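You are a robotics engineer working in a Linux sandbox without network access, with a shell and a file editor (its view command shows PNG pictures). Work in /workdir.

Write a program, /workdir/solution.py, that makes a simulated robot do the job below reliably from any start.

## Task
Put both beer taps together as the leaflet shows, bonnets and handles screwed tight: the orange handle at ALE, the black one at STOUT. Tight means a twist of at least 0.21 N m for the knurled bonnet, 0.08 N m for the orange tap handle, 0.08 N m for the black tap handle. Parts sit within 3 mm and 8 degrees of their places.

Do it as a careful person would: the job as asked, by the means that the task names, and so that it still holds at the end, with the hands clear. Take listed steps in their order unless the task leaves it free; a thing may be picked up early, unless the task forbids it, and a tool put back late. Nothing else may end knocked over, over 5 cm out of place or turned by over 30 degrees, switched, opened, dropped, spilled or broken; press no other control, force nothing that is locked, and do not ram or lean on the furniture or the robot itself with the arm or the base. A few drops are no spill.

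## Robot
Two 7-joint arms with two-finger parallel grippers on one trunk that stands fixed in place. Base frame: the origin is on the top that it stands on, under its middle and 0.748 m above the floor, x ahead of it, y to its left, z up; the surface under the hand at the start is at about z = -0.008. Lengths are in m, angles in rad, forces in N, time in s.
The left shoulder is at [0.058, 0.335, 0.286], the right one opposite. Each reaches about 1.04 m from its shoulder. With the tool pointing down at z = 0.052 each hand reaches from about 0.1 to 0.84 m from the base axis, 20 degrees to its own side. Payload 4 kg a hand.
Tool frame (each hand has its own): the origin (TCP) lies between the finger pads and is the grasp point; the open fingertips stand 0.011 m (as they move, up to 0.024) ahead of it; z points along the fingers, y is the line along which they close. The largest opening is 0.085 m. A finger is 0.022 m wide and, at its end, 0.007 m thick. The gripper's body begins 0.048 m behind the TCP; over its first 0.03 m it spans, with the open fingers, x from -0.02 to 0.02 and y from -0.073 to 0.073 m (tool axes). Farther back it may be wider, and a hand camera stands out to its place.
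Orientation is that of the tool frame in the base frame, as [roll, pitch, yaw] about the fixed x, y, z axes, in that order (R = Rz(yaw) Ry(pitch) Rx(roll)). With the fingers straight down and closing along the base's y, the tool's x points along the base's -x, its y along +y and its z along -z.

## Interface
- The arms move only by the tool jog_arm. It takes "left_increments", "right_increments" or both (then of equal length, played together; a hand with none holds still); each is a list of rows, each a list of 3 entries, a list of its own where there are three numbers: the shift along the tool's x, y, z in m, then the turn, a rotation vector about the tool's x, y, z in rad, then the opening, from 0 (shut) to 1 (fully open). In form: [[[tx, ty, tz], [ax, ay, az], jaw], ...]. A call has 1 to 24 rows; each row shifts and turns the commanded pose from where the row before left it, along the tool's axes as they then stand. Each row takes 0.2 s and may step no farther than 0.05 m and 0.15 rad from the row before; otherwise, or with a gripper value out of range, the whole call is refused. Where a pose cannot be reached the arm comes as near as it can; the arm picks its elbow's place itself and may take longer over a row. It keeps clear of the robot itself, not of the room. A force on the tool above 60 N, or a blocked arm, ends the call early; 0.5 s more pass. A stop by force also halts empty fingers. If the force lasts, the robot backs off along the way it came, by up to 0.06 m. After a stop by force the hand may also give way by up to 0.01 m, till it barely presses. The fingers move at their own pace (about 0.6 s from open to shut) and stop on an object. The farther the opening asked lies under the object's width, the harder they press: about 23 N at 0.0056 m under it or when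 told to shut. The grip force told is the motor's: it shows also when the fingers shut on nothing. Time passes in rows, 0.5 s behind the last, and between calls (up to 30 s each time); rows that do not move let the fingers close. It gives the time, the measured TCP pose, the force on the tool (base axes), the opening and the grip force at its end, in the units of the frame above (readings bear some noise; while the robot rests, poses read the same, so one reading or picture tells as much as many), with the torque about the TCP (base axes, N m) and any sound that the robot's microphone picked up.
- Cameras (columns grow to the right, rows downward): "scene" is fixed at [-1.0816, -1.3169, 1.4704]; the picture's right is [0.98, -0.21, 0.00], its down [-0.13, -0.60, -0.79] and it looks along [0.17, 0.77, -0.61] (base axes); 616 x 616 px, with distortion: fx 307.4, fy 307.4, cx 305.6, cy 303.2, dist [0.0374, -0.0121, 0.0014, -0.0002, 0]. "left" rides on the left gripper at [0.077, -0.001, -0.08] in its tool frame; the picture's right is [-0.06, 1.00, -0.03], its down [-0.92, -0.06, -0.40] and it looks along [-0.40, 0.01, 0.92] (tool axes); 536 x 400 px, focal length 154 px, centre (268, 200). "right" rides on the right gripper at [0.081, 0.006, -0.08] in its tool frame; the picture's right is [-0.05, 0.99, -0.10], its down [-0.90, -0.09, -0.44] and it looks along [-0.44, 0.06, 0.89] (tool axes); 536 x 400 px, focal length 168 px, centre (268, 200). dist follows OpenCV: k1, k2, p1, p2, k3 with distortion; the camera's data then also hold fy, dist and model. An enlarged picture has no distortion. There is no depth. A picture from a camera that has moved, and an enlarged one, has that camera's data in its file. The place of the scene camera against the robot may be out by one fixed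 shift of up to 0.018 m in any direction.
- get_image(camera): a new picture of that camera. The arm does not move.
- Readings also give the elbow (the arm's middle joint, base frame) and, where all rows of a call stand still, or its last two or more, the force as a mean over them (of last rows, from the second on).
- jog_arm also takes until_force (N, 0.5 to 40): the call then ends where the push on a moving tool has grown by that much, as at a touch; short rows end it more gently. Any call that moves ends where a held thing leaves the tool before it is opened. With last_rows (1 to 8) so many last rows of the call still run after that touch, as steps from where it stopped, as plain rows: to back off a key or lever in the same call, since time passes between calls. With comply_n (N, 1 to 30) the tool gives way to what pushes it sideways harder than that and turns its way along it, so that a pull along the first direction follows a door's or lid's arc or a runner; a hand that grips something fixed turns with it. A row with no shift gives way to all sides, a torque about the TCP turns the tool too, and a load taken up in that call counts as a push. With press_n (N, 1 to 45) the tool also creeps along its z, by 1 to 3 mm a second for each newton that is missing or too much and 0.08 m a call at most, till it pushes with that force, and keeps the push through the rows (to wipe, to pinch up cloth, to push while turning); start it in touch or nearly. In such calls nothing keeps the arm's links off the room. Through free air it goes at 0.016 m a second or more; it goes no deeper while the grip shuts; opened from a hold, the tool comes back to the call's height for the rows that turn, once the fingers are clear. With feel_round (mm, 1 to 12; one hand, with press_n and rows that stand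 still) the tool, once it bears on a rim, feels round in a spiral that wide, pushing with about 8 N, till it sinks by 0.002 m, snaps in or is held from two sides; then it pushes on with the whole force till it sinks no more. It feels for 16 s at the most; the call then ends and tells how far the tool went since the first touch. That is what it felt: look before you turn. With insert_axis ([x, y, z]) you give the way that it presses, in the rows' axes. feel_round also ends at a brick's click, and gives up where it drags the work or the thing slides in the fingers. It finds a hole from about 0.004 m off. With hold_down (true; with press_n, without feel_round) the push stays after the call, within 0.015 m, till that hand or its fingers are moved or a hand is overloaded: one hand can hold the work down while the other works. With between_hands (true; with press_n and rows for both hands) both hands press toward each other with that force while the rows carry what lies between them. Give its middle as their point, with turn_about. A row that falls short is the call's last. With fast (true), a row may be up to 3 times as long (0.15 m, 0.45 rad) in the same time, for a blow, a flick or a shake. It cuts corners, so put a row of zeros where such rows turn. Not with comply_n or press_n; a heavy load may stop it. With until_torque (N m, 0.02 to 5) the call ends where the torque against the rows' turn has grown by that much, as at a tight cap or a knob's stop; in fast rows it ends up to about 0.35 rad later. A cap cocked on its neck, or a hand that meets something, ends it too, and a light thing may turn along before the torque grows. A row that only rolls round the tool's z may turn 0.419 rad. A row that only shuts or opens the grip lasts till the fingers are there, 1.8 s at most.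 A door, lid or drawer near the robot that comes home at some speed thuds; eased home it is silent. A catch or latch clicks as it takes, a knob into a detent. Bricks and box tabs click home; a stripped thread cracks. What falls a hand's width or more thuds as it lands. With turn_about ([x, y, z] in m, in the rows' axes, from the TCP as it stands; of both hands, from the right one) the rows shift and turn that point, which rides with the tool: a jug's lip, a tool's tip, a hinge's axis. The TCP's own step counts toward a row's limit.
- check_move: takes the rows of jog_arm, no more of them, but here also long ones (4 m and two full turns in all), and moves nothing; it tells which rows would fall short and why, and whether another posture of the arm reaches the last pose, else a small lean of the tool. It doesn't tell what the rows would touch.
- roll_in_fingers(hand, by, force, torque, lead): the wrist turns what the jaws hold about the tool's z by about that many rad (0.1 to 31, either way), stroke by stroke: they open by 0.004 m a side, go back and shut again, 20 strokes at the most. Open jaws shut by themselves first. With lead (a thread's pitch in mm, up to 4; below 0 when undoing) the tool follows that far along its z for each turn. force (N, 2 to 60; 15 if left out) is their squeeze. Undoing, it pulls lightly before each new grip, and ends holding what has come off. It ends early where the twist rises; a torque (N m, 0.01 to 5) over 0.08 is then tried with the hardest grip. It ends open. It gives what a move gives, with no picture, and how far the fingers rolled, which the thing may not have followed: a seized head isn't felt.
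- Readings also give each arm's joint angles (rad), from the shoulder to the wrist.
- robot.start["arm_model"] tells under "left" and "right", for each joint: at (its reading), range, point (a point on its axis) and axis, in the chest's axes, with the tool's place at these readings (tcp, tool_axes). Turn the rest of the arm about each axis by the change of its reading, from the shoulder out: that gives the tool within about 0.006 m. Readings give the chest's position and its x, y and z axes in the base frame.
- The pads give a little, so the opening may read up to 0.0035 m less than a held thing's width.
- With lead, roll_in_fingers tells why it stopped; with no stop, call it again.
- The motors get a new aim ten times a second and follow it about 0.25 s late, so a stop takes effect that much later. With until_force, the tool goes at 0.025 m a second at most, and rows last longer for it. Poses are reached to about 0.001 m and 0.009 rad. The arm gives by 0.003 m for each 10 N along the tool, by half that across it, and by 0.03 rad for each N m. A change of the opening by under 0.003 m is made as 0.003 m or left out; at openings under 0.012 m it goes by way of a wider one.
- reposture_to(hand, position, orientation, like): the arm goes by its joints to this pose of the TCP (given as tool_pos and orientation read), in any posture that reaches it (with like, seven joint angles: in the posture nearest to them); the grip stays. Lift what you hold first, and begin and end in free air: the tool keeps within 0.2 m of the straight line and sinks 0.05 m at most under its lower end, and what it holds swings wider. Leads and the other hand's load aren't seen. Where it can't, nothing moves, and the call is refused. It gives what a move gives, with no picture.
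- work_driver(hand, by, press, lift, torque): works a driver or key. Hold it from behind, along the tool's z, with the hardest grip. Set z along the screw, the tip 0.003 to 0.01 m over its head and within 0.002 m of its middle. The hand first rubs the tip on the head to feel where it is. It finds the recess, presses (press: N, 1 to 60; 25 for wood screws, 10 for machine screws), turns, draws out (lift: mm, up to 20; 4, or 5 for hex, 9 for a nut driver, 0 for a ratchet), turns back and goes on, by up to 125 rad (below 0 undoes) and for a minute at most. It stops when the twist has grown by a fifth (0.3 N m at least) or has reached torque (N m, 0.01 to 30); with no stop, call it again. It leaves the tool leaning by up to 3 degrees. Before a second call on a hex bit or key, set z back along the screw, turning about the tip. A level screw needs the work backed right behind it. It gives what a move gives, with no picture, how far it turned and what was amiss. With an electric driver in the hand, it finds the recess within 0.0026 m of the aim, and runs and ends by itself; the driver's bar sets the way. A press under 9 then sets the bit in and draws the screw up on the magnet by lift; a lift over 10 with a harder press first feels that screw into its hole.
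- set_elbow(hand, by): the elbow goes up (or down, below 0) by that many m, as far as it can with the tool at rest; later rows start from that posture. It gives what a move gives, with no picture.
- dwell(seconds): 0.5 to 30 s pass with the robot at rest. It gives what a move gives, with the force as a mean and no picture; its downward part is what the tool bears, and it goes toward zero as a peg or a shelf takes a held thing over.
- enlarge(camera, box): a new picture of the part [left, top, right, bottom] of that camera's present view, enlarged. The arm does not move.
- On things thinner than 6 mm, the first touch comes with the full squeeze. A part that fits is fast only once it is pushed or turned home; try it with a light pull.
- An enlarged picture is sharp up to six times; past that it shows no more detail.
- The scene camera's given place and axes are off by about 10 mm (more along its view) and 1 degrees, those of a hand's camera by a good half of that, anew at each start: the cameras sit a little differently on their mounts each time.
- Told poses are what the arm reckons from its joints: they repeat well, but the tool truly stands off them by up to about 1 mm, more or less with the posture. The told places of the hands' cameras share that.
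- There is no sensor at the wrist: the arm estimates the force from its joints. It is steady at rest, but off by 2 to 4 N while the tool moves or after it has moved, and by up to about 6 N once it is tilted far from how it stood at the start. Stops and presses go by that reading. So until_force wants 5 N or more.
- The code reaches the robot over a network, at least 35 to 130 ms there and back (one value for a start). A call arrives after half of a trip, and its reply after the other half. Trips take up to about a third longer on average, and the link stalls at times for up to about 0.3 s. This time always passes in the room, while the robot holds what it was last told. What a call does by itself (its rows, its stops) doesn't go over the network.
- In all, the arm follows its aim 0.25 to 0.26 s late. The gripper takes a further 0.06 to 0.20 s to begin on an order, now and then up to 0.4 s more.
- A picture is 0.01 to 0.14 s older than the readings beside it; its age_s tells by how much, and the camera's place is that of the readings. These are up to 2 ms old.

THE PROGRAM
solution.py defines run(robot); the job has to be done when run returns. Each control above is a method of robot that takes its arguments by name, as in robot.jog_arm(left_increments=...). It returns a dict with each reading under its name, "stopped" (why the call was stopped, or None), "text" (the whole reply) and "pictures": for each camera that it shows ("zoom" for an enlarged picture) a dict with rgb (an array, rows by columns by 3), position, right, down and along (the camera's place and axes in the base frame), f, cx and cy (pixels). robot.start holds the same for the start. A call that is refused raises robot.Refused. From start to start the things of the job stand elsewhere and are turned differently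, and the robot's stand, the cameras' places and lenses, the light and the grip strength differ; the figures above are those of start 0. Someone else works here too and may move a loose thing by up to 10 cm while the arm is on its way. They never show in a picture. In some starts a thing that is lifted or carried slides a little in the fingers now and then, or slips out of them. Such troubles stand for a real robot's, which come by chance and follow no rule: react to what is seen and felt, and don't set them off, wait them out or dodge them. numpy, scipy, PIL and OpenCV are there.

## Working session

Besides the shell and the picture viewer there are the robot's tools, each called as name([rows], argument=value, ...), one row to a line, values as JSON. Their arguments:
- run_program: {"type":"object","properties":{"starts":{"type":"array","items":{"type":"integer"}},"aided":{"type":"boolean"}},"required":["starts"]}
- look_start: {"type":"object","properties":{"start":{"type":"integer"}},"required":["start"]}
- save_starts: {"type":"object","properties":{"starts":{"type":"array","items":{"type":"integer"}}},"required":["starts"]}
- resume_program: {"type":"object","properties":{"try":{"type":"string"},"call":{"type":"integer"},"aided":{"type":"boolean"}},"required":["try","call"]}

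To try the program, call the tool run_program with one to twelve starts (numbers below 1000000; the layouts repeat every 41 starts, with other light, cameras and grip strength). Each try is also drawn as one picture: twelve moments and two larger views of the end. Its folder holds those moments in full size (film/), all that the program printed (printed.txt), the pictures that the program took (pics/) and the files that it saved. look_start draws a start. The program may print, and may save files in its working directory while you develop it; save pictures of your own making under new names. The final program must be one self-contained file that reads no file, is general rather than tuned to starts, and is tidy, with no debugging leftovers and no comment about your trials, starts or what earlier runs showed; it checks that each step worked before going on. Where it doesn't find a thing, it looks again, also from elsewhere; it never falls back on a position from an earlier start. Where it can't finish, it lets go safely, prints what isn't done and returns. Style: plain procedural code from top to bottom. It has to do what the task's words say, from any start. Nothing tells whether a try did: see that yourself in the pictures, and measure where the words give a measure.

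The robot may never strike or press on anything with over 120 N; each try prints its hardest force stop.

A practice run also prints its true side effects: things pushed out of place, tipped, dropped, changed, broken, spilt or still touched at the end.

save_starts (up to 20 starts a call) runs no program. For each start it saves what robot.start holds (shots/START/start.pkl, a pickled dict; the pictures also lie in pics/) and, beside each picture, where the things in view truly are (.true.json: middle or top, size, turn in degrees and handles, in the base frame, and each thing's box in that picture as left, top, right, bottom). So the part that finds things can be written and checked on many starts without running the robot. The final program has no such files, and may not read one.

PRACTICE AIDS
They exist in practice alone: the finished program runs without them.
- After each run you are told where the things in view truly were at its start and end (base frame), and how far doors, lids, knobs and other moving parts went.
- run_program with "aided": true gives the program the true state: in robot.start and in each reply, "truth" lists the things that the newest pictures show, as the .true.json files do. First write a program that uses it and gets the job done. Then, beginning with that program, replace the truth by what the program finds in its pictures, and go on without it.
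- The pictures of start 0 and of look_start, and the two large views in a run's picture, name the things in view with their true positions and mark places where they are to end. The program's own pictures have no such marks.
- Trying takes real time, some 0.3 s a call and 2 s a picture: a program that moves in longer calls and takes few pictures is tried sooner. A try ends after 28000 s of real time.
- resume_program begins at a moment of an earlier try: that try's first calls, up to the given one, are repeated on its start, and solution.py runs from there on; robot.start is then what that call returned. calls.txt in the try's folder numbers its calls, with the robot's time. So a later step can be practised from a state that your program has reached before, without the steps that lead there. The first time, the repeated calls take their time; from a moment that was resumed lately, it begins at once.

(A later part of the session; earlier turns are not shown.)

```bash
cd /workdir && cat src/c_arms.py src/d_vision.py src/e_look.py
```

```text
# ---------------------------------------------------------------- the arms

UPPER_ARM, FOREARM, WRIST_TO_TCP = 0.4208, 0.3143, 0.3095


def shoulder(hand):
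    return np.array([0.06, 0.33 * SIDE[hand], 0.2858])


def posture(hand, place, axes):
    """Joint angles and elbow with which an arm reaches tool poses, elbow up.

    The angles are those of the left arm; the right one's rolling joints read negated.
    """
    pointing = axes[..., 2]
    span = place - WRIST_TO_TCP * pointing - shoulder(hand)
    far = np.clip(length(span), 0.12, UPPER_ARM + FOREARM - 1e-6)
    out = unit(span * [1, 1, 0])
    lean = angle(span, Z) - np.arccos((UPPER_ARM ** 2 + far ** 2 - FOREARM ** 2) / (2 * UPPER_ARM * far))
    upper = np.sin(lean)[..., None] * out + np.cos(lean)[..., None] * Z
    fore = unit(span - UPPER_ARM * upper)
    hinge = unit(np.cross(fore, pointing))
    joints = [-np.arctan2(out[..., 1], out[..., 0]), lean, 0 * lean, angle(upper, fore),
              angle_about(fore, np.cross(Z, out), hinge), angle(fore, pointing),
              angle_about(pointing, hinge, -axes[..., 1])]
    return np.stack(joints, axis=-1), shoulder(hand) + UPPER_ARM * upper


def slack(hand, place, axes):
    """How far, in rad, the arm stays from its nearest joint stop at tool poses."""
    joints = posture(hand, place, axes)[0]
    low = np.array([-2.4, -1.5, -1.0, 0.25, -2.6, 0.12, -3.1])
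    high = np.array([2.4, 2.1, 1.0, 2.53, 2.6, 2.02, 3.1])
    return np.minimum(joints - low, high - joints).min(axis=-1)


def rolled(hand, place, pointing, roll):
    """Tool axes that point as asked, with the last joint at this roll."""
    sideways = unit(np.cross(pointing, [0.6, 0.0, 0.8]))
    axes = np.stack([np.cross(sideways, pointing), sideways, pointing], axis=-1)
    missing = roll - posture(hand, place, axes)[0][..., 6]
    return axes @ turn(missing[..., None] * Z)


def tool_pose(job, arm):
    return (np.array(job.reading[arm.hand + "_tool_pos"]),
            Rotation.from_euler("xyz", job.reading[arm.hand + "_orientation"]).as_matrix())


def finger_gap(job, arm):
    return job.reading[arm.hand + "_finger_gap"]


def wrist_roll(job, arm):
    return SIDE[arm.hand] * job.reading[arm.hand + "_joint angles"][6]


def carried(job, arm):
    """The part in a hand, with its pose in the base frame."""
    return placed(arm.load, compose(tool_pose(job, arm), arm.load.pose))


def arm_solids(job, arm):
    pose = tool_pose(job, arm)
    elbow = np.array(job.reading[arm.hand + "_elbow"])
    wrist = pose[0] - WRIST_TO_TCP * pose[1][:, 2]
    links = [rod(BASE, a, b + 0.05 * unit(b - a), 0.055, 1)
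             for a, b in ((shoulder(arm.hand), elbow), (elbow, wrist))]
    return links + hand_solids(pose, finger_gap(job, arm))


def scenery(job, but=None):
    things = [thing for thing in job.things if thing is not but]
    return job.fixed + [solid for thing in things for solid in solids_of(thing)]


def obstacles(job, arm, but=None):
    return scenery(job, but) + job.keep_out + arm_solids(job, job.arms[OTHER[arm.hand]])


def clearance(hand, solids, places, axes, gap, load=None):
    """Least distance from the hand, its load and the forearm to the solids, for each pose."""
    balls = hand_balls(gap)
    if load:
        middles, radius = spine(load)
        balls = np.vstack([balls, np.column_stack([middles, np.full(len(middles), radius)])])
    points = places[:, None] + balls[:, :3] @ axes.transpose(0, 2, 1)
    wrist = places[:, None] - np.linspace(0.125, WRIST_TO_TCP, 7)[:, None] * axes[:, None, :, 2]
    elbow = posture(hand, places, axes)[1][:, None]
    forearm = wrist[:, -1:] + np.linspace(0, 1, 8)[:, None] * (elbow - wrist[:, -1:])
    return np.hstack([distance(solids, points, 0.04) - balls[:, 3], distance(solids, wrist, 0.07) - 0.044,
                      distance(solids, forearm, 0.085) - 0.058]).min(axis=1)


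def stacked(poses):
    return np.array([pose[0] for pose in poses]), np.array([pose[1] for pose in poses])


def straight(start, goal, step=0.045):
    """Poses, a row apart, on the straight way from one pose to another."""
    twist = turn_between(start[1], goal[1])
    count = int(max(length(goal[0] - start[0]) / step, length(twist) / 0.14)) + 1
    return [(start[0] + t * (goal[0] - start[0]), start[1] @ turn(t * twist))
            for t in np.arange(1, count + 1) / count]


def rows_for(arm, poses):
    opening = float(np.clip(arm.gap / WIDEST, 0, 1))
    return [[(a[1].T @ (b[0] - a[0])).tolist(), turn_between(a[1], b[1]).tolist(), opening]
            for a, b in zip([arm.aim] + poses, poses)]


def catch_up(job, arm):
    """Takes the hand's measured pose as its aim, after the robot has steered by itself."""
    place, axes = tool_pose(job, arm)
    arm.aim = place, axes if length(turn_between(axes, arm.aim[1])) > 0.007 else arm.aim[1]


def jog(job, arm, poses, **options):
    """Takes a hand through poses that lie a row apart. Tells why it stopped early, if it did."""
    for first in range(0, len(poses), 24):
        some = poses[first:first + 24]
        job.reading = job.robot.jog_arm(**{arm.hand + "_increments": rows_for(arm, some)}, **options)
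        arm.aim, reached = some[-1], tool_pose(job, arm)
        short = (length(reached[0] - arm.aim[0]) > 8 * MM
                 or length(turn_between(reached[1], arm.aim[1])) > 0.05)
        if short or job.reading["stopped"] or "press_n" in options:
            catch_up(job, arm)
        if job.reading["stopped"] or (short and "press_n" not in options):
            return job.reading["stopped"] or "fell short"
    return None


def move(job, arm, goal, step=0.045, **options):
    return jog(job, arm, straight(arm.aim, goal, step) + [goal], **options)


def settle(job, arm, goal, tip=BASE[0], **options):
    """Eases a hand to a pose and takes out what a tip on it misses its place by."""
    catch_up(job, arm)
    stop = move(job, arm, goal, 0.008, **options)
    for _ in range(3):
        place, axes = tool_pose(job, arm)
        miss = place + axes @ tip - goal[0] - goal[1] @ tip
        if stop or length(miss) < 0.45 * MM:
            break
        arm.aim = shifted(goal, miss)
        stop = move(job, arm, goal)
    return stop


def set_gap(job, arm, gap):
    arm.gap = gap
    jog(job, arm, [arm.aim] * 2)


def crossing(job, arm, start, goal, curved):
    """Poses from one pose to another on which the wrist never rolls through its stop."""
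    t = np.linspace(0, 1, 400)[:, None]
    places = start[0] + t * (goal[0] - start[0])
    if curved:
        out = (places - shoulder(arm.hand)) * [1, 1, 0]
        radius = length(out[0]) + t * (length(out[-1]) - length(out[0]))
        places += unit(out) * (radius + curved * np.sin(np.pi * t)) - out
    first, last = (posture(arm.hand, *pose)[0][6] for pose in (start, goal))
    first += 2 * np.pi * round((wrist_roll(job, arm) - first) / (2 * np.pi))
    pointing = unit(start[1][:, 2] + t * (goal[1][:, 2] - start[1][:, 2]))
    axes = rolled(arm.hand, places, pointing, first + t[:, 0] * (last - first))
    twists = Rotation.from_matrix(axes[:-1].transpose(0, 2, 1) @ axes[1:]).magnitude()
    rows = np.maximum(length(np.diff(places, axis=0)) / 0.04, twists / 0.12)
    if rows.max() > 0.24:
        return None
    total = np.cumsum(rows)
    marks = np.linspace(0, total[-1], int(total[-1]) + 2)[1:-1]
    return [(places[k], axes[k]) for k in np.searchsorted(total, marks)] + [goal]


def routes(job, arm, goal):
    """Ways to a pose, up, across and down, that clear everything; the lowest first."""
    solids = obstacles(job, arm)
    gap = max(arm.gap, finger_gap(job, arm))

    def room(poses):
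        return clearance(arm.hand, solids, *stacked(poses), gap, arm.load).min()

    tight = min(room([arm.aim, goal]) - 1.5 * MM, 5 * MM)
    for height in np.arange(np.clip(min(arm.aim[0][2], goal[0][2]), 0.1, 0.5), 0.56, 0.045):
        up, over = (shifted(pose, max(height - pose[0][2], 0) * Z) for pose in (arm.aim, goal))
        rise, fall = straight(arm.aim, up, 0.01), straight(over, goal, 0.01)
        if room(rise + fall) < tight:
            continue
        for curved in (0, 0.001, 0.08):
            across = crossing(job, arm, up, over, curved)
            if not across or posture(arm.hand, *stacked(across))[0][:, 3].max() > 2.52:
                continue
            between = [pose for a, b in zip([up] + across, across) for pose in straight(a, b, 0.012)]
            if room(between) > 12 * MM:
                yield straight(arm.aim, up) + across + straight(over, goal)


def can_follow(job, arm, poses):
    every = -(-len(poses) // 22)
    rows = rows_for(arm, poses[:-2][::every] + poses[-2:])
    try:
        return "fall short" not in job.robot.check_move(**{arm.hand + "_increments": rows})["text"]
    except job.robot.Refused:
        return False


def raise_elbow(job, arm):
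    """Brings an elbow that has wandered aside back to the top, where the plans expect it."""
    if length(posture(arm.hand, *tool_pose(job, arm))[1] - job.reading[arm.hand + "_elbow"]) > 0.05:
        try:
            job.reading = job.robot.set_elbow(hand=arm.hand, by=0.1)
        except job.robot.Refused:
            return
        catch_up(job, arm)


def travel(job, arm, goal, onward=()):
    """Takes a hand to a pose by a clear way, if the poses onward are in reach too."""
    raise_elbow(job, arm)
    for _, poses in zip(range(3), routes(job, arm, goal)):
        if can_follow(job, arm, poses + list(onward)):
            return not jog(job, arm, poses + [goal] * 2)
    return False


def reposture(job, arm, pose):
    """Goes to a pose by the joints, into the posture with the elbow up."""
    like = posture(arm.hand, *pose)[0] * np.resize([SIDE[arm.hand], 1], 7)
    try:
        job.reading = job.robot.reposture_to(
            hand=arm.hand, position=pose[0].tolist(), like=like.tolist(),
            orientation=Rotation.from_matrix(pose[1]).as_euler("xyz").tolist())
    except job.robot.Refused:
        return travel(job, arm, pose)
    arm.aim = tool_pose(job, arm)
    return not job.reading["stopped"]


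def ready_pose(arm):
    place = np.array([0.33, 0.22 * SIDE[arm.hand], 0.39])
    return place, rolled(arm.hand, place, -Z, 0.0)


def park(job, arm):
    """Lifts an arm high over its own column, out of the other's way."""
    if not arm.parked:
        travel(job, arm, ready_pose(arm))
        place = np.array([0.31, 0.33 * SIDE[arm.hand], 0.7])
        arm.parked = reposture(job, arm, (place, rolled(arm.hand, place, unit(X - Z), 0.0)))


def wake(job, arm):
    if arm.parked:
        arm.parked = not reposture(job, arm, ready_pose(arm))


def use(job, arm):
    park(job, job.arms[OTHER[arm.hand]])
    wake(job, arm)


# ---------------------------------------------------------------- fitting outlines

def camera_pose(picture):
    return picture["position"], np.column_stack([picture[k] for k in ("right", "down", "along")])


def make_view(picture, lens, blockers):
    """A picture, the tool pose it was taken from, and the solids in its way."""
    image = cv2.GaussianBlur(np.sqrt(picture["rgb"].astype(np.float32) + 8), (0, 0), 0.7)
    view = Record(rgb=picture["rgb"], f=picture["f"], lens=lens, blockers=blockers,
                  centre=np.array([picture["cx"], picture["cy"]]) - 0.5,
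                  tool=compose(camera_pose(picture), invert(lens.told)), image=image)
    view.grain = float(np.median(length(cv2.Sobel(image, -1, 1, 0, scale=0.125)))) + 0.01
    return view


def eye_of(view):
    return compose(view.tool, view.lens.pose)


def project(view, points):
    eye, axes = eye_of(view)
    local = (points - eye) @ axes
    return local[..., :2] / np.maximum(local[..., 2:], MM) * view.f + view.centre


def in_picture(view, pixels, border=2):
    height, width = view.image.shape[:2]
    u, v = pixels[..., 0], pixels[..., 1]
    return (u > border) & (v > border) & (u < width - 1 - border) & (v < height - 1 - border)


def sample(image, pixels):
    pixels = np.clip(pixels, -1, 9999).astype(np.float32)
    return cv2.remap(image, pixels, None, cv2.INTER_LINEAR, borderMode=cv2.BORDER_REPLICATE)


def edges_near(view, thing, reach, solids):
    """Looks for edges across a thing's outline, up to reach m to each side of it."""
    eye = eye_of(view)[0]
    place, axes = thing.pose
    points, tangents = outline(thing.kind, axes.T @ (eye - place) / thing.size)
    points, tangents = place + points @ axes.T * thing.size, tangents @ axes.T
    pixels = project(view, points)
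    seen = in_picture(view, pixels)
    if seen.sum() >= 8:
        seen[seen] = ~hidden(solids + view.blockers, eye, points[seen])
    if seen.sum() < 8:
        return None
    points, pixels = points[seen], pixels[seen]
    along = unit(project(view, points + 1e-5 * tangents[seen]) - pixels)
    across = along[:, ::-1] * [1, -1]
    span = int(np.clip(reach * view.f / length(place - eye), 2, 60)) + 2
    steps = np.arange(-span, span + 0.25, 0.5)
    line = pixels[:, None] + steps[:, None] * across[:, None]
    before, on, after = (sample(view.image, line + k * along[:, None]) for k in (-1.5, 0, 1.5))
    profile = (before + on + after) / 3
    rise = length(profile[:, 2:] - profile[:, :-2])
    slant = length(after - before)[:, 2:-2] / 3
    left, peak, right = rise[:, :-2], rise[:, 1:-1], rise[:, 2:]
    strength = peak ** 2 / (peak ** 2 + 8 * slant ** 2 + (2 * view.grain) ** 2)
    strength *= (peak > left) & (peak >= right) & (peak > 0.35 * cv2.dilate(peak, np.ones((1, 13))))
    if thing.kind == "label":
        strength *= np.sum(profile[:, 3:-1] - profile[:, 1:-3], axis=2) < 0
    offset = steps[2:-2] + 0.25 * (right - left) / np.maximum(2 * peak - left - right, 1e-6)
    best = np.argsort(-strength, axis=1)[:, :5]
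    return Record(view=view, points=points, pixels=pixels, across=across, share=seen.mean(),
                  offset=np.take_along_axis(offset, best, 1), seen=seen,
                  strength=np.take_along_axis(strength, best, 1),
                  zoom=view.f / length(place - eye))


def pull(edges, spread):
    """How far, in pixels, and how firmly the edges draw each outline point."""
    spread = max(spread * edges.zoom, 0.7)
    weight = edges.strength ** 2 * np.exp(-0.5 * np.minimum(edges.offset / spread, 30) ** 2)
    offset = np.sum(weight * edges.offset, axis=1) / (weight.sum(axis=1) + 1e-9)
    return offset, weight.max(axis=1)


def pixel_slope(edges):
    """Pixels across the outline for each m that its points move."""
    eye, axes = eye_of(edges.view)
    local = (edges.points - eye) @ axes
    depth = local[:, 2:]
    lean = np.sum(edges.across * local[:, :2], axis=1, keepdims=True) / depth
    return np.hstack([edges.across, -lean]) * (edges.view.f / depth) @ axes.T


def fit(thing, views, reach, freedom, solids=(), axes=BASE[1]):
    """Moves a thing's outline onto the edges in the views and gives the fitted copy.

    freedom tells how far its place (3), turn (3) and size (1) may be out, in these axes;
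    each picture may shift a little too. The copy's score tells what share of its outline
    lies on an edge, and seen in how many views.
    """
    thing = Record(**vars(thing))
    views = [Record(**vars(view)) for view in views if edges_near(view, thing, 0, list(solids))]
    freedom = np.concatenate([freedom, np.repeat([0.0015 * view.f for view in views], 2)]) + 1e-9
    total = np.zeros(len(freedom))
    spreads = [reach * 0.6 ** k for k in range(1, 12) if reach * 0.6 ** k > 0.15 * MM]
    for spread in spreads[:1] + spreads + [0.15 * MM] * 2:
        found = {k: edges_near(view, thing, 2.5 * spread, list(solids)) for k, view in enumerate(views)}
        found = {k: edges for k, edges in found.items() if edges}
        normal, drive = np.diag(freedom ** -2), -total / freedom ** 2
        for k, edges in found.items():
            offset, weight = pull(edges, spread)
            slope, arm = pixel_slope(edges) @ axes, (edges.points - thing.pose[0]) @ axes
            rows = np.column_stack([slope, np.cross(arm, slope), np.sum(arm * slope, axis=1),
                                    np.kron(np.arange(len(views)) == k, edges.across)])
            weight = weight / max(spread * edges.zoom, 0.7) ** 2
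            normal += rows.T @ (rows * weight[:, None])
            drive += rows.T @ (weight * offset)
        step = np.linalg.solve(normal, drive)
        total += step
        thing.pose = thing.pose[0] + axes @ step[:3], turn(axes @ step[3:6]) @ thing.pose[1]
        thing.size *= 1 + step[6]
        for view, shift in zip(views, step[7:].reshape(-1, 2)):
            view.centre = view.centre + shift
    strain = length((total / freedom)[7:].reshape(-1, 2))
    thing.seen = sum(edges.share for edges in found.values())
    thing.score = sum(np.sqrt(pull(edges, 0.25 * MM)[1]).mean() * edges.share / (1 + (strain[k] / 9) ** 2)
                      for k, edges in found.items()) / (thing.seen + 0.1)
    return thing


def best_of(things):
    return max(things, key=lambda thing: thing.score)


def fit_about(thing, step, *how):
    """The best fit that starts where a thing is thought to be, or a step to any side of it."""
    return best_of(fit(placed(thing, shifted(thing.pose, thing.pose[1] @ [x, y, 0])), *how)
                   for x, y in product({0, step, -step}, repeat=2))


def sighting(view, thing):
    """Where two marks on the label, or on the fingers, show in a view."""
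    marks = np.array([(0, 58, 0), (0, -58, 0)] if thing.kind == "label" else [(11, 46, -10), (11, -46, -10)])
    pixels = project(view, thing.pose[0] + marks @ thing.pose[1].T * thing.size)
    return Record(view=view, thing=thing, pixels=pixels)


def calibrate(lens, sightings):
    """Corrects a camera's place on its hand from sightings. Gives the label as that hand sees it."""
    first = sightings[0].thing
    doubt = np.array([5 * MM] * 3 + [0.01] * 3 + [0.02] * 3 + [0.1, 0.05])

    def apply(unknown):
        change = unknown * doubt
        lens.pose = compose(lens.told, (change[:3], turn(change[3:6])))
        heading = np.arctan2(first.pose[1][1, 0], first.pose[1][0, 0]) + change[9]
        return Record(kind="label", pose=(first.pose[0] + change[6:9], turn(heading * Z)),
                      size=first.size * (1 + change[10]))

    def misfit(unknown):
        label, gaps = apply(unknown), []
        for seen in sightings:
            thing = label if seen.thing.kind == "label" else placed(seen.thing, seen.view.tool)
            gaps.append((sighting(seen.view, thing).pixels - seen.pixels).ravel() / seen.view.f / 0.002)
        return np.concatenate(gaps + [0.5 * unknown])

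    best = least_squares(misfit, np.zeros(11), method="lm")
    label, misfits = apply(best.x), np.abs(best.fun[:-11]).reshape(len(sightings), -1).mean(axis=1)
    label.misfit = misfits.max()
    if label.misfit > 1 and len(sightings) > 5:
        return calibrate(lens, [seen for k, seen in enumerate(sightings) if k != misfits.argmax()])
    return label


# ---------------------------------------------------------------- taking pictures

def view_of(job, arm, picture):
    fingers = finger_boxes(finger_gap(job, arm) - 1.6 * MM) + HAND_BOXES[:1]
    blockers = [box(tool_pose(job, arm), *corners) for corners in fingers]
    return make_view(picture, arm.lens, blockers + arm_solids(job, job.arms[OTHER[arm.hand]]))


def snap(job, arm):
    return view_of(job, arm, job.robot.get_image(camera=arm.hand)["pictures"][arm.hand])


def snap_window(job, arm, middle, share):
    """An enlarged view of this share of the picture's width, about a pixel."""
    half = arm.lens.frame * share / 2
    middle = np.clip(middle, half, arm.lens.frame - half)
    window = [int(round(edge)) for edge in (*(middle - half), *(middle + half))]
    return view_of(job, arm, job.robot.enlarge(camera=arm.hand, box=window)["pictures"]["zoom"])


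def whole_view(arm, pose):
    return Record(tool=pose, lens=arm.lens, f=arm.lens.f, centre=arm.lens.frame / 2)


def snap_at(job, arm, thing, margin=0.01):
    """An enlarged view of where a thing is thought to be."""
    view = whole_view(arm, tool_pose(job, arm))
    place, axes = thing.pose
    points = outline(thing.kind, axes.T @ (eye_of(view)[0] - place) / thing.size)[0]
    points = place + points @ axes.T * thing.size
    pixels = project(view, (points[:, None] + margin * np.array([X, -X, Y, -Y])).reshape(-1, 3))
    share = np.clip((np.ptp(pixels, axis=0) / arm.lens.frame).max(), 1 / 6, 0.9)
    return snap_window(job, arm, (pixels.min(axis=0) + pixels.max(axis=0)) / 2, share)


def snap_around(job, arm, place):
    """Four enlarged views that meet at a place."""
    middle = project(whole_view(arm, tool_pose(job, arm)), place)
    return [snap_window(job, arm, middle + 0.155 * arm.lens.frame * (u, v), 1 / 3)
            for u in (-1, 1) for v in (-1, 1)]


def go_look(job, arm, target, far, steep, roll=None, lean=0.0, after=(), thing=None):
    """Takes a camera to about this far from a target, with a free line of sight.

    It looks about steep rad off the vertical, and from another side than the views after
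    which it comes.
    """
    across = unit(np.cross(Z, target - shoulder(arm.hand)))
    sights = np.array([Z] + [turn(bearing * Z) @ turn(slope * Y) @ Z for slope in (0.2, 0.4, 0.6, 0.8)
                             for bearing in np.arange(12) * np.pi / 6])
    turns = np.array([turn(tilt * across) @ turn(yaw * Z) @ DOWN
                      for tilt in (0, -0.4, 0.4, 0.75) for yaw in np.arange(18) * np.pi / 9])
    sight, axes = np.tile(sights, (len(turns), 1)), np.repeat(turns, len(sights), axis=0)
    ray = np.einsum("ni,nij->nj", -sight, axes)
    usable = (ray[:, 0] > -0.4) & (ray[:, 0] < 0.15) & (np.abs(ray[:, 1]) < 0.45)
    rim, others = target + circle(0.012, 0, 6)[0], scenery(job, thing)
    blocked = np.tile([hidden(others, target + far * s, rim).mean() for s in sights], len(turns))
    solids = obstacles(job, arm)
    for extra in (0, 0.07, 0.16):
        places = target + (far + extra) * sight - axes @ arm.lens.pose[0]
        rolls = posture(arm.hand, places, axes)[0][:, 6]
        cost = 4 * np.abs(angle(sight, Z) - steep) + 12 * blocked
        cost += (12 if lean else 3) * angle(axes[..., 2], -turn(lean * across) @ Z)
        cost += length(places - arm.aim[0])
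        cost += 0.3 * np.abs(rolls - wrist_roll(job, arm)) if roll is None else 3 * np.abs(rolls - roll)
        for view in after:
            cost += 8 * np.maximum(0.7 - angle(sight, eye_of(view)[0] - target), 0)
        order = np.flatnonzero(usable & (slack(arm.hand, places, axes) > 0.1))
        order = order[np.argsort(cost[order])][:200]
        order = order[clearance(arm.hand, solids, places[order], axes[order], arm.gap, arm.load) > 0.018]
        if any(travel(job, arm, (places[k], axes[k])) for k in order[:30:6]):
            return True
    return False


def close_views(job, arm, thing, steep, margin=0.012):
    """Enlarged views of a thing from two sides."""
    views = []
    for _ in range(2):
        if go_look(job, arm, thing.pose[0], 0.21, steep, after=views, thing=thing):
            views.append(snap_at(job, arm, thing, margin))
    return views
```

```bash
cd /workdir && cat src/f_find.py src/g_scene.py
```

```text
# ---------------------------------------------------------------- searching

PLAN = 768
LEAST_SCORE = {"lever": 0.45, "washer": 0.55, "bonnet": 0.45, "collar": 0.55,
               "orange handle": 0.42, "black handle": 0.42}


def plan_of(views, solids):
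    """The edges in views from one eye, laid on the table at 1 mm a cell.

    Each cell holds its edge's doubled direction as a complex number no longer than 1.
    """
    eye = eye_of(views[0])[0]
    ticks = (np.arange(PLAN) - (PLAN - 1) / 2) * MM
    points = eye * [1, 1, 0] + ticks[None, :, None] * X + ticks[:, None, None] * Y
    field, shows = np.zeros((PLAN, PLAN), np.complex64), np.zeros((PLAN, PLAN), np.float32)
    for view in views:
        pixels = project(view, points)
        image, inside = sample(view.image, pixels), in_picture(view, pixels, 1)
        rise = cv2.Sobel(image, -1, 1, 0, scale=0.125) + 1j * cv2.Sobel(image, -1, 0, 1, scale=0.125)
        rise = np.sum(rise[inside] ** 2, axis=1)
        field[inside], shows[inside] = rise / (np.abs(rise) + (3 * view.grain) ** 2), 1
    probes = points[3::6, 3::6].reshape(-1, 3)
    free = ~hidden(solids + views[0].blockers, eye, probes + 0.02 / eye[2] * (eye - probes))
    shows *= np.kron(free.reshape(PLAN // 6, -1), np.ones((6, 6)))
    return Record(eye=eye, field=field, shows=shows)


def agreement(plans, thing, headings, cell):
    """For each cell of each plan: how well both halves of an outline suit it, and at what heading."""
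    cells = PLAN // cell
    fields = fft2([plan.field.reshape(cells, cell, cells, cell).mean(axis=(1, 3)) for plan in plans])
    waves = np.fft.fftfreq(cells).astype(np.float32)
    fields *= np.exp(-8 * (waves ** 2 + waves[:, None] ** 2))
    axes, height = thing.pose[1], np.mean([plan.eye[2] for plan in plans])
    points, tangents = (part @ axes.T @ [1, 1j, 0] for part in outline(thing.kind, axes.T @ [1, 2, 2000]))
    points *= thing.size * height / (height - face_height(thing) - 5 * MM) / MM / cell
    best, best_heading = np.zeros((2, *fields.shape), np.float32)
    for heading in headings:
        spots, stamps = points * np.exp(1j * heading), np.zeros((2, cells, cells), np.complex64)
        np.add.at(stamps, tuple(np.rint([points.real > 0, spots.imag, spots.real]).astype(int)),
                  -2 * (tangents * np.exp(1j * heading)) ** 2 / len(points))
        score = np.minimum(*(ifft2(fields * np.conj(half)).real for half in fft2(stamps)))
        best_heading[score > best] = heading
        best = np.maximum(best, score)
    return np.stack([best, best_heading, [plan.shows[::cell, ::cell] for plan in plans]], axis=-1)


def face_height(thing):
    """The height of the outline that a thing shows from above."""
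    place, axes = thing.pose
    return place[2] + np.median(outline(thing.kind, axes.T @ [1, 2, 2000])[0] @ axes[2]) * thing.size


def matches(plans, thing, headings, lifts, cell, count):
    """The poses, lifted and turned, in which a thing's outline suits all the plans best."""
    eyes = np.array([plan.eye[:2] for plan in plans])
    corner, step = eyes.min(axis=0) - 0.36, cell * MM
    shape = tuple(int(n) for n in (np.ptp(eyes, axis=0) + 0.72) / step)
    maps = agreement(plans, thing, headings, cell)
    best = np.zeros((3, *shape[::-1]), np.float32)
    for lift in lifts:
        total, seen, top, heading = np.zeros((4, *shape[::-1]), np.float32)
        for plan, one in zip(plans, maps):
            grown = plan.eye[2] / (plan.eye[2] - face_height(thing) - lift)
            start = (corner - plan.eye[:2]) * grown / step + (len(one) - 1) / 2
            score, turned, shows = cv2.split(cv2.warpAffine(
                one, np.column_stack([grown * np.eye(2), start]), shape, flags=cv2.WARP_INVERSE_MAP))
            score *= shows
            heading, top = np.where(score > top, turned, heading), np.maximum(score, top)
            total, seen = total + score, seen + shows
        total /= seen + 0.5
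        best = np.where(total > best[0], [total, heading, np.full_like(total, lift)], best)
    rows, columns = np.nonzero((best[0] > 0.05) & (best[0] == cv2.dilate(best[0], np.ones((15, 15)))))
    found = []
    for k in np.argsort(-best[0, rows, columns])[:count]:
        score, heading, lift = best[:, rows[k], columns[k]]
        place = np.array([*(corner + step * np.array([columns[k], rows[k]])), thing.pose[0][2] + lift])
        found.append(placed(thing, (place, turn(heading * Z) @ thing.pose[1])))
    return found


def warmth(thing, marks, views, solids):
    """How much more red than blue a thing shows at some marks, glints aside."""
    points, found = thing.pose[0] + marks @ thing.pose[1].T * thing.size, [0.0]
    for view in views:
        pixels = project(view, points)
        red, green, blue = sample(view.rgb, pixels[None])[0].T + 1.0
        shows = in_picture(view, pixels) & ~hidden(solids + view.blockers, eye_of(view)[0], points)
        found += list(((red - blue) / (red + blue))[shows & (green < 235)])
    return np.median(found)


def colours_suit(job, part, views):
    """Whether a part shows brass, orange, or neither, where it should."""
    def warm(radius, heights):
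        return warmth(part, np.vstack([circle(radius, z, 8)[0] for z in heights]), views, scenery(job))

    if part.kind in HANDLES:
        orange = warm(5, range(-25, 40, 8)) > 0.48
        return orange == (part.kind == "orange handle") and warm(5, (-46, -42)) > 0.42
    if part.kind == "lever":
        return warm(2, range(-12, 28, 5)) > 0.42
    brass = warm(7, [HALF_HEIGHT[part.kind] * part.pose[1][2, 2]]) > 0.3
    return part.kind == "bonnet" or brass == (part.kind == "collar")


def is_lying(part):
    return abs(part.pose[1][2, 2]) < 0.7


def variants(part):
    """Other readings of the same edges: leaning, higher or lower, rolled or upside down."""
    place, axes = part.pose
    if is_lying(part):
        changes = [(lift, tilt, 0) for lift in (-0.007, 0, 0.008) for tilt in (0, -0.25, 0.25) if lift or tilt]
        changes += [(0, 0, spin) for spin in (0.8, 1.6, 2.4) if part.kind == "lever"]
        return [placed(part, (place + lift * Z, turn(tilt * np.cross(Z, axes[:, 2])) @ axes @ turn(spin * Z)))
                for lift, tilt, spin in changes]
    foot = HALF_HEIGHT[part.kind] * part.size * Z
    leans = turn((0.1 if part.kind == "lever" else 0.25) * np.array([X, -X, Y, -Y]))
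    poses = [(place - foot + lean @ foot, lean @ axes) for lean in leans]
    return [placed(part, pose) for pose in poses + [(place, axes @ turn(np.pi * X))] * (part.kind == "bonnet")]


def has_room(job, part, solids):
    """Whether a part could lie there without sinking into something."""
    middles, radius = spine(part)
    if part.kind in BOARD_SEAT and not is_lying(part):
        return distance(solids, part.pose[0]) > -0.008
    return distance(solids + [slab(job.table)], middles).min() > 0.5 * radius - 2.5 * MM


def fit_part(job, part, views):
    """The part fitted where it lies. Its score is 0 if it hardly shows or has no room there."""
    def fitted(guess):
        found = fit(guess, views, reach, freedom, solids)
        found.score *= found.seen > 0.8 and has_room(job, found, solids)
        return found

    solids = scenery(job, part)
    reach = max(3, is_lying(part) * HALF_HEIGHT[part.kind] / 5.8) * MM
    freedom = [0.006, 0.006, 0.006, 0.2, 0.2, 0.2 * is_lying(part), 0]
    best = fitted(part)
    for least in (0, 0.25):
        if least <= best.score < 0.55:
            best = best_of([best] + [fitted(guess) for guess in variants(best if least else part)
                                     if has_room(job, guess, solids)])
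    return best


def resting_poses(job, kind):
    """The ways in which a kind of part can rest on the table, each with the headings to try."""
    half, radius = HALF_HEIGHT[kind], RADIUS[kind]
    if kind in HANDLES or kind == "lever":
        ways = [(1.55, 0.9 * radius, np.arange(0, 2 * np.pi, 0.09))]
    else:
        ways = [(tilt, half, [0]) for tilt in ((0, np.pi) if kind == "bonnet" else (0,))]
        ways.append((np.pi / 2, radius, np.arange(0, 2 * np.pi, 0.2)))
    return [(Record(kind=kind, size=job.size, pose=((job.table + height * job.size) * Z, turn(tilt * X))),
             headings) for tilt, height, headings in ways]


def find_boards(job, plans, views):
    """Puts the drying boards that show on the map, with the levers and washers on them."""
    lying = Record(kind="board", size=job.size, pose=((job.table + BOARD * job.size) * Z, np.eye(3)))
    seats = []
    for guess in matches(plans, lying, np.arange(0, np.pi, 0.05), [0], 3, 4):
        board = fit(guess, views, 0.004, [0.004, 0.004, 0.0005, 0, 0, 0.05, 0], job.fixed)
        if board.score < 0.65 or board.seen < 1:
            continue
        known = [thing for thing in job.things
                 if thing.kind == "board" and length(thing.pose[0] - board.pose[0]) < 0.115]
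        ways = []
        for half in (0, np.pi):
            way = placed(board, (board.pose[0], board.pose[1] @ turn(half * Z)))
            way.seats = [Record(kind=kind, size=job.size,
                                pose=compose(way.pose, (seat * job.size, turn(np.pi / 2 * Z))))
                         for kind, seat in BOARD_SEAT.items()]
            way.score = sum(fit_part(job, seat, views).score for seat in way.seats)
            way.score += sum(0.5 * thing.pose[1][:, 0] @ way.pose[1][:, 0] for thing in known)
            ways.append(way)
        job.things = [thing for thing in job.things if not among(thing, known)] + [best_of(ways)]
        seats += best_of(ways).seats
    return seats


def loose_parts(job, kinds=SECTION):
    fitted = [part for tap in job.taps for part in tap.parts.values()]
    return [thing for thing in job.things if thing.kind in kinds and not among(thing, fitted)]


def forget(job, gone):
    job.things = [thing for thing in job.things if thing is not gone]


def is_taken(job, part):
    return any(length(thing.pose[0] - part.pose[0]) < 0.008 for thing in job.things if thing.kind in SECTION)


def missing(job, kind):
    return (1 if kind in HANDLES else 2) - sum(thing.kind == kind for thing in job.things)


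def add_parts(job, found, share):
    """Puts the best of some fitted parts on the map, if they reach this share of the least score."""
    for part in sorted(found, key=lambda part: -part.score / LEAST_SCORE[part.kind]):
        if (part.score > share * LEAST_SCORE[part.kind] and missing(job, part.kind) > 0
                and not is_taken(job, part) and has_room(job, part, scenery(job))):
            job.things.append(part)


def find_parts(job, stations):
    """Takes parts that have gone off the map, and puts the missing ones on it where they show."""
    plans = [plan_of(views, job.fixed) for views in stations]
    views = sum(stations, [])
    seats = find_boards(job, plans, views)
    for part in loose_parts(job):
        again = fit_part(job, part, views)
        if again.seen > 1.5 and again.score < LEAST_SCORE[part.kind]:
            forget(job, part)
    found = []
    for kind in (*HANDLES, "lever", "washer", "collar", "bonnet"):
        for way in [None] + resting_poses(job, kind):
            if missing(job, kind) > 0:
                guesses = matches(plans, *way, np.arange(0, 0.024, 0.003), 2, 24) if way else seats
                guesses = [guess for guess in guesses if guess.kind == kind and not is_taken(job, guess)]
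                guesses.sort(key=lambda guess: not colours_suit(job, guess, views))
                for some in (guesses[:3], guesses[3:7]):
                    fits = [fit_part(job, guess, views) for guess in some if missing(job, kind) > 0]
                    found += [part for part in fits if colours_suit(job, part, views)]
                    add_parts(job, found, 1)
    if not loose_parts(job, [job.wanted]):
        add_parts(job, [part for part in found if part.kind == job.wanted
                        and all(length(part.pose[0] - place) > 0.012 for place in job.empty_places)], 0.75)


# ---------------------------------------------------------------- getting to know the bench

def find_label(views):
    """The label, if it shows, with its x axis toward the stand's back plate."""
    label = Record(kind="label", size=MM, pose=BASE)
    guesses = matches([plan_of(views, [])], label, np.arange(0, np.pi, 0.04), [0], 3, 6)
    label = best_of([fit(guess, views, 0.008, [0.01, 0.01, 0, 0, 0, 0.1, 0.06]) for guess in guesses])
    if label.score < 0.66 or label.seen < 0.7:
        return None
    stands = [Record(kind="stand", size=label.size, pose=(label.pose[0], label.pose[1] @ turn(half * Z)))
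              for half in (0, np.pi)]
    stand = best_of([fit(stand, views, 0.006, [0.003, 0.003, 0.003, 0, 0, 0.01, 0.01]) for stand in stands])
    return Record(kind="label", size=label.size, pose=(label.pose[0], stand.pose[1]))


def find_leaflet(stand, views):
    """The leaflet: a light sheet that leans somewhere behind the stand."""
    points = outline("leaflet", Z)[0][::5] * MM
    inward = 0.03 * unit(points.mean(axis=0) - points)
    ahead, aside = np.meshgrid(np.arange(0.15, 0.55, 0.0125), np.arange(-0.4, 0.4, 0.02))
    places = stand.pose[0] + (ahead.reshape(-1, 1) * X + aside.reshape(-1, 1) * Y
                              - PLATE * MM * Z) @ stand.pose[1].T
    guesses = []
    for heading in np.arange(-0.6, 0.61, 0.06):
        axes, score = stand.pose[1] @ turn(heading * Z), 0
        for view in views:
            pixels = [project(view, places[:, None] + (points + way) @ axes.T) for way in (inward, -inward)]
            inner, outer = (sample(view.image, some).min(axis=2) for some in pixels)
            shows = in_picture(view, pixels[0]) & in_picture(view, pixels[1])
            score += np.mean(np.tanh((inner - outer - 1) / 2) * shows, axis=1)
        guesses.append(Record(kind="leaflet", size=MM, pose=(places[score.argmax()], axes), score=score.max()))
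    guesses.sort(key=lambda guess: -guess.score)
    return best_of([fit(guess, views, 0.03, [0.02, 0.02, 0, 0, 0, 0.1, 0.06]) for guess in guesses[:4]])


def wall_behind(stand, leaflet):
    """Where the wall may begin: behind both the leaflet and the robot's shoulders."""
    ahead = unit(stand.pose[1][:, 0] + leaflet.pose[1][:, 0])
    begins = max(leaflet.pose[0] @ ahead + 0.09, *(shoulder(hand) @ ahead + 0.12 for hand in HANDS))
    return box((begins * ahead, swing(X, ahead)), (0, -1500, -100), (300, 1500, 1500))


def calibrate_from(lens, label, views, whole):
    """Calibrates a camera from views of the label and one of the open fingers. Gives the label if that works."""
    for step in (0.014, 0):
        rough = [fit_about(label, step, [view], 0.008, [0.01, 0.01, 0.01, 0, 0, 0.05, 0]) for view in views]
        sightings = [sighting(view, fit(guess, [view], 0.002, [0.01, 0.01, 0.01, 0.02, 0.02, 0.1, 0]))
                     for view, guess in zip(views, rough)]
        sightings = [seen for seen in sightings if seen.thing.score > 0.72]
        if len(sightings) < (3 if step else 5):
            return None
        fingers = fit_about(Record(kind="fingers", size=MM, pose=whole.tool), 2 * MM,
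                            [whole], 0.003, [0.003, 0.003, 0.003, 0, 0, 0, 0])
        label = calibrate(lens, sightings + [sighting(whole, fingers)] * int(fingers.score > 0.66))
    return label if label.misfit < 1.5 else None


def calibrate_camera(job, arm, label):
    """Looks at the label with the hand turned six ways, to learn how the camera sits."""
    views = []
    for _ in range(3):
        rolls = np.linspace(2.4, -2.4, 6) * np.copysign(1, wrist_roll(job, arm))
        for roll, lean, far in zip(rolls, (0.4, -0.4) * 3, (0.26, 0.38, 0.26) * 2):
            if go_look(job, arm, label.pose[0], far, 0.4, roll, lean, views[-2:]):
                views.append(snap_at(job, arm, label, 0.03))
        seen = calibrate_from(arm.lens, label, views, snap(job, arm))
        if seen:
            return seen
    return None


def survey(job, arm, shift=0.0):
    """Views from three stations over an arm's half of the bench."""
    places = [job.stand.pose[0] + job.stand.pose[1] @ [x + shift, y * (1 + 3 * shift) + shift, 0]
              for x in (-0.02, 0.2) for y in (-0.32, 0, 0.32)]
    places.sort(key=lambda place: SIDE[arm.hand] * place[1])
    return [snap_around(job, arm, place) for place in places[3:] if go_look(job, arm, place, 0.41, 0)]


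def find_stand(job, arm):
    """Looks over the bench from high up till the label shows, and finds the leaflet behind it."""
    wides = list(job.first_views)
    for x, y in ((0.2, 0), (0.4, 0.1), (0.17, 0.17), (0.17, -0.17), (0.42, -0.15), (0.42, 0.35)):
        place = np.array([x, y, 0])
        if go_look(job, arm, place, 0.44, 0, roll=2.2):
            wides.append(snap(job, arm))
            label = find_label(snap_around(job, arm, place))
            if label:
                return label, find_leaflet(label, wides)
    return None, None


def map_stand(job, labels, leaflet):
    """Puts the stand on the map, midway between the sightings of its label."""
    place, job.size = np.mean([label.pose[0] for label in labels], axis=0), np.mean([label.size for label in labels])
    job.stand = Record(kind="stand", pose=(place, labels[-1].pose[1]), size=job.size)
    job.table = place[2] - PLATE * job.size
    job.fixed = ROBOT_BODY + solids_of(job.stand) + solids_of(leaflet)


def learn_bench(job):
    """Finds the stand, calibrates both hand cameras and puts the parts on the map."""
    job.keep_out = [slab(0.3), box(BASE, (600, -900, 0), (900, 900, 900))]
    for arm in job.arms.values():
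        move(job, arm, shifted(arm.aim, max(0.39 - arm.aim[0][2], 0) * Z))
    first = job.arms["left"]
    use(job, first)
    travel(job, first, ready_pose(first))
    reposture(job, first, ready_pose(first))
    label, leaflet = find_stand(job, first)
    if not label:
        return False
    map_stand(job, [label], leaflet)
    job.keep_out = [slab(0.12), wall_behind(label, leaflet)]
    stations, labels = [], []
    for arm in job.arms.values():
        use(job, arm)
        label = calibrate_camera(job, arm, label)
        if not label:
            return False
        labels.append(label)
        map_stand(job, labels, leaflet)
        stations += survey(job, arm)
    job.keep_out[0] = slab(job.table)
    job.keep_out += solids_of(placed(leaflet, compose(leaflet.pose, (0.012 * (Z - X), BASE[1]))))
    ale, stout = sorted(NECKS, key=lambda neck: -warmth(
        label, rectangle(-10, 10, -35, 35, 0)[0] + neck[1] * Y, sum(stations, []), []))
    job.taps = [Record(name=name, handle=handle, parts={}, jammed=False, kind="neck", size=job.size,
                       pose=compose(job.stand.pose, (neck * job.size, BASE[1])))
                for name, handle, neck in zip(("ALE", "STOUT"), HANDLES, (ale, stout))]
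    find_parts(job, stations)
    return True


def look_near(job, arm, place):
    """Brings the map up to date around a place."""
    place = place * [1, 1, 0] + job.table * Z
    stations = []
    for _ in range(3):
        if go_look(job, arm, place, 0.34, 0.35, after=[views[0] for views in stations]):
            stations.append(snap_around(job, arm, place))
    if stations:
        find_parts(job, stations)


def look_everywhere(job, shift):
    stations = []
    for arm in sorted(job.arms.values(), key=lambda arm: arm.parked):
        use(job, arm)
        stations += survey(job, arm, shift)
    if stations:
        find_parts(job, stations)
```

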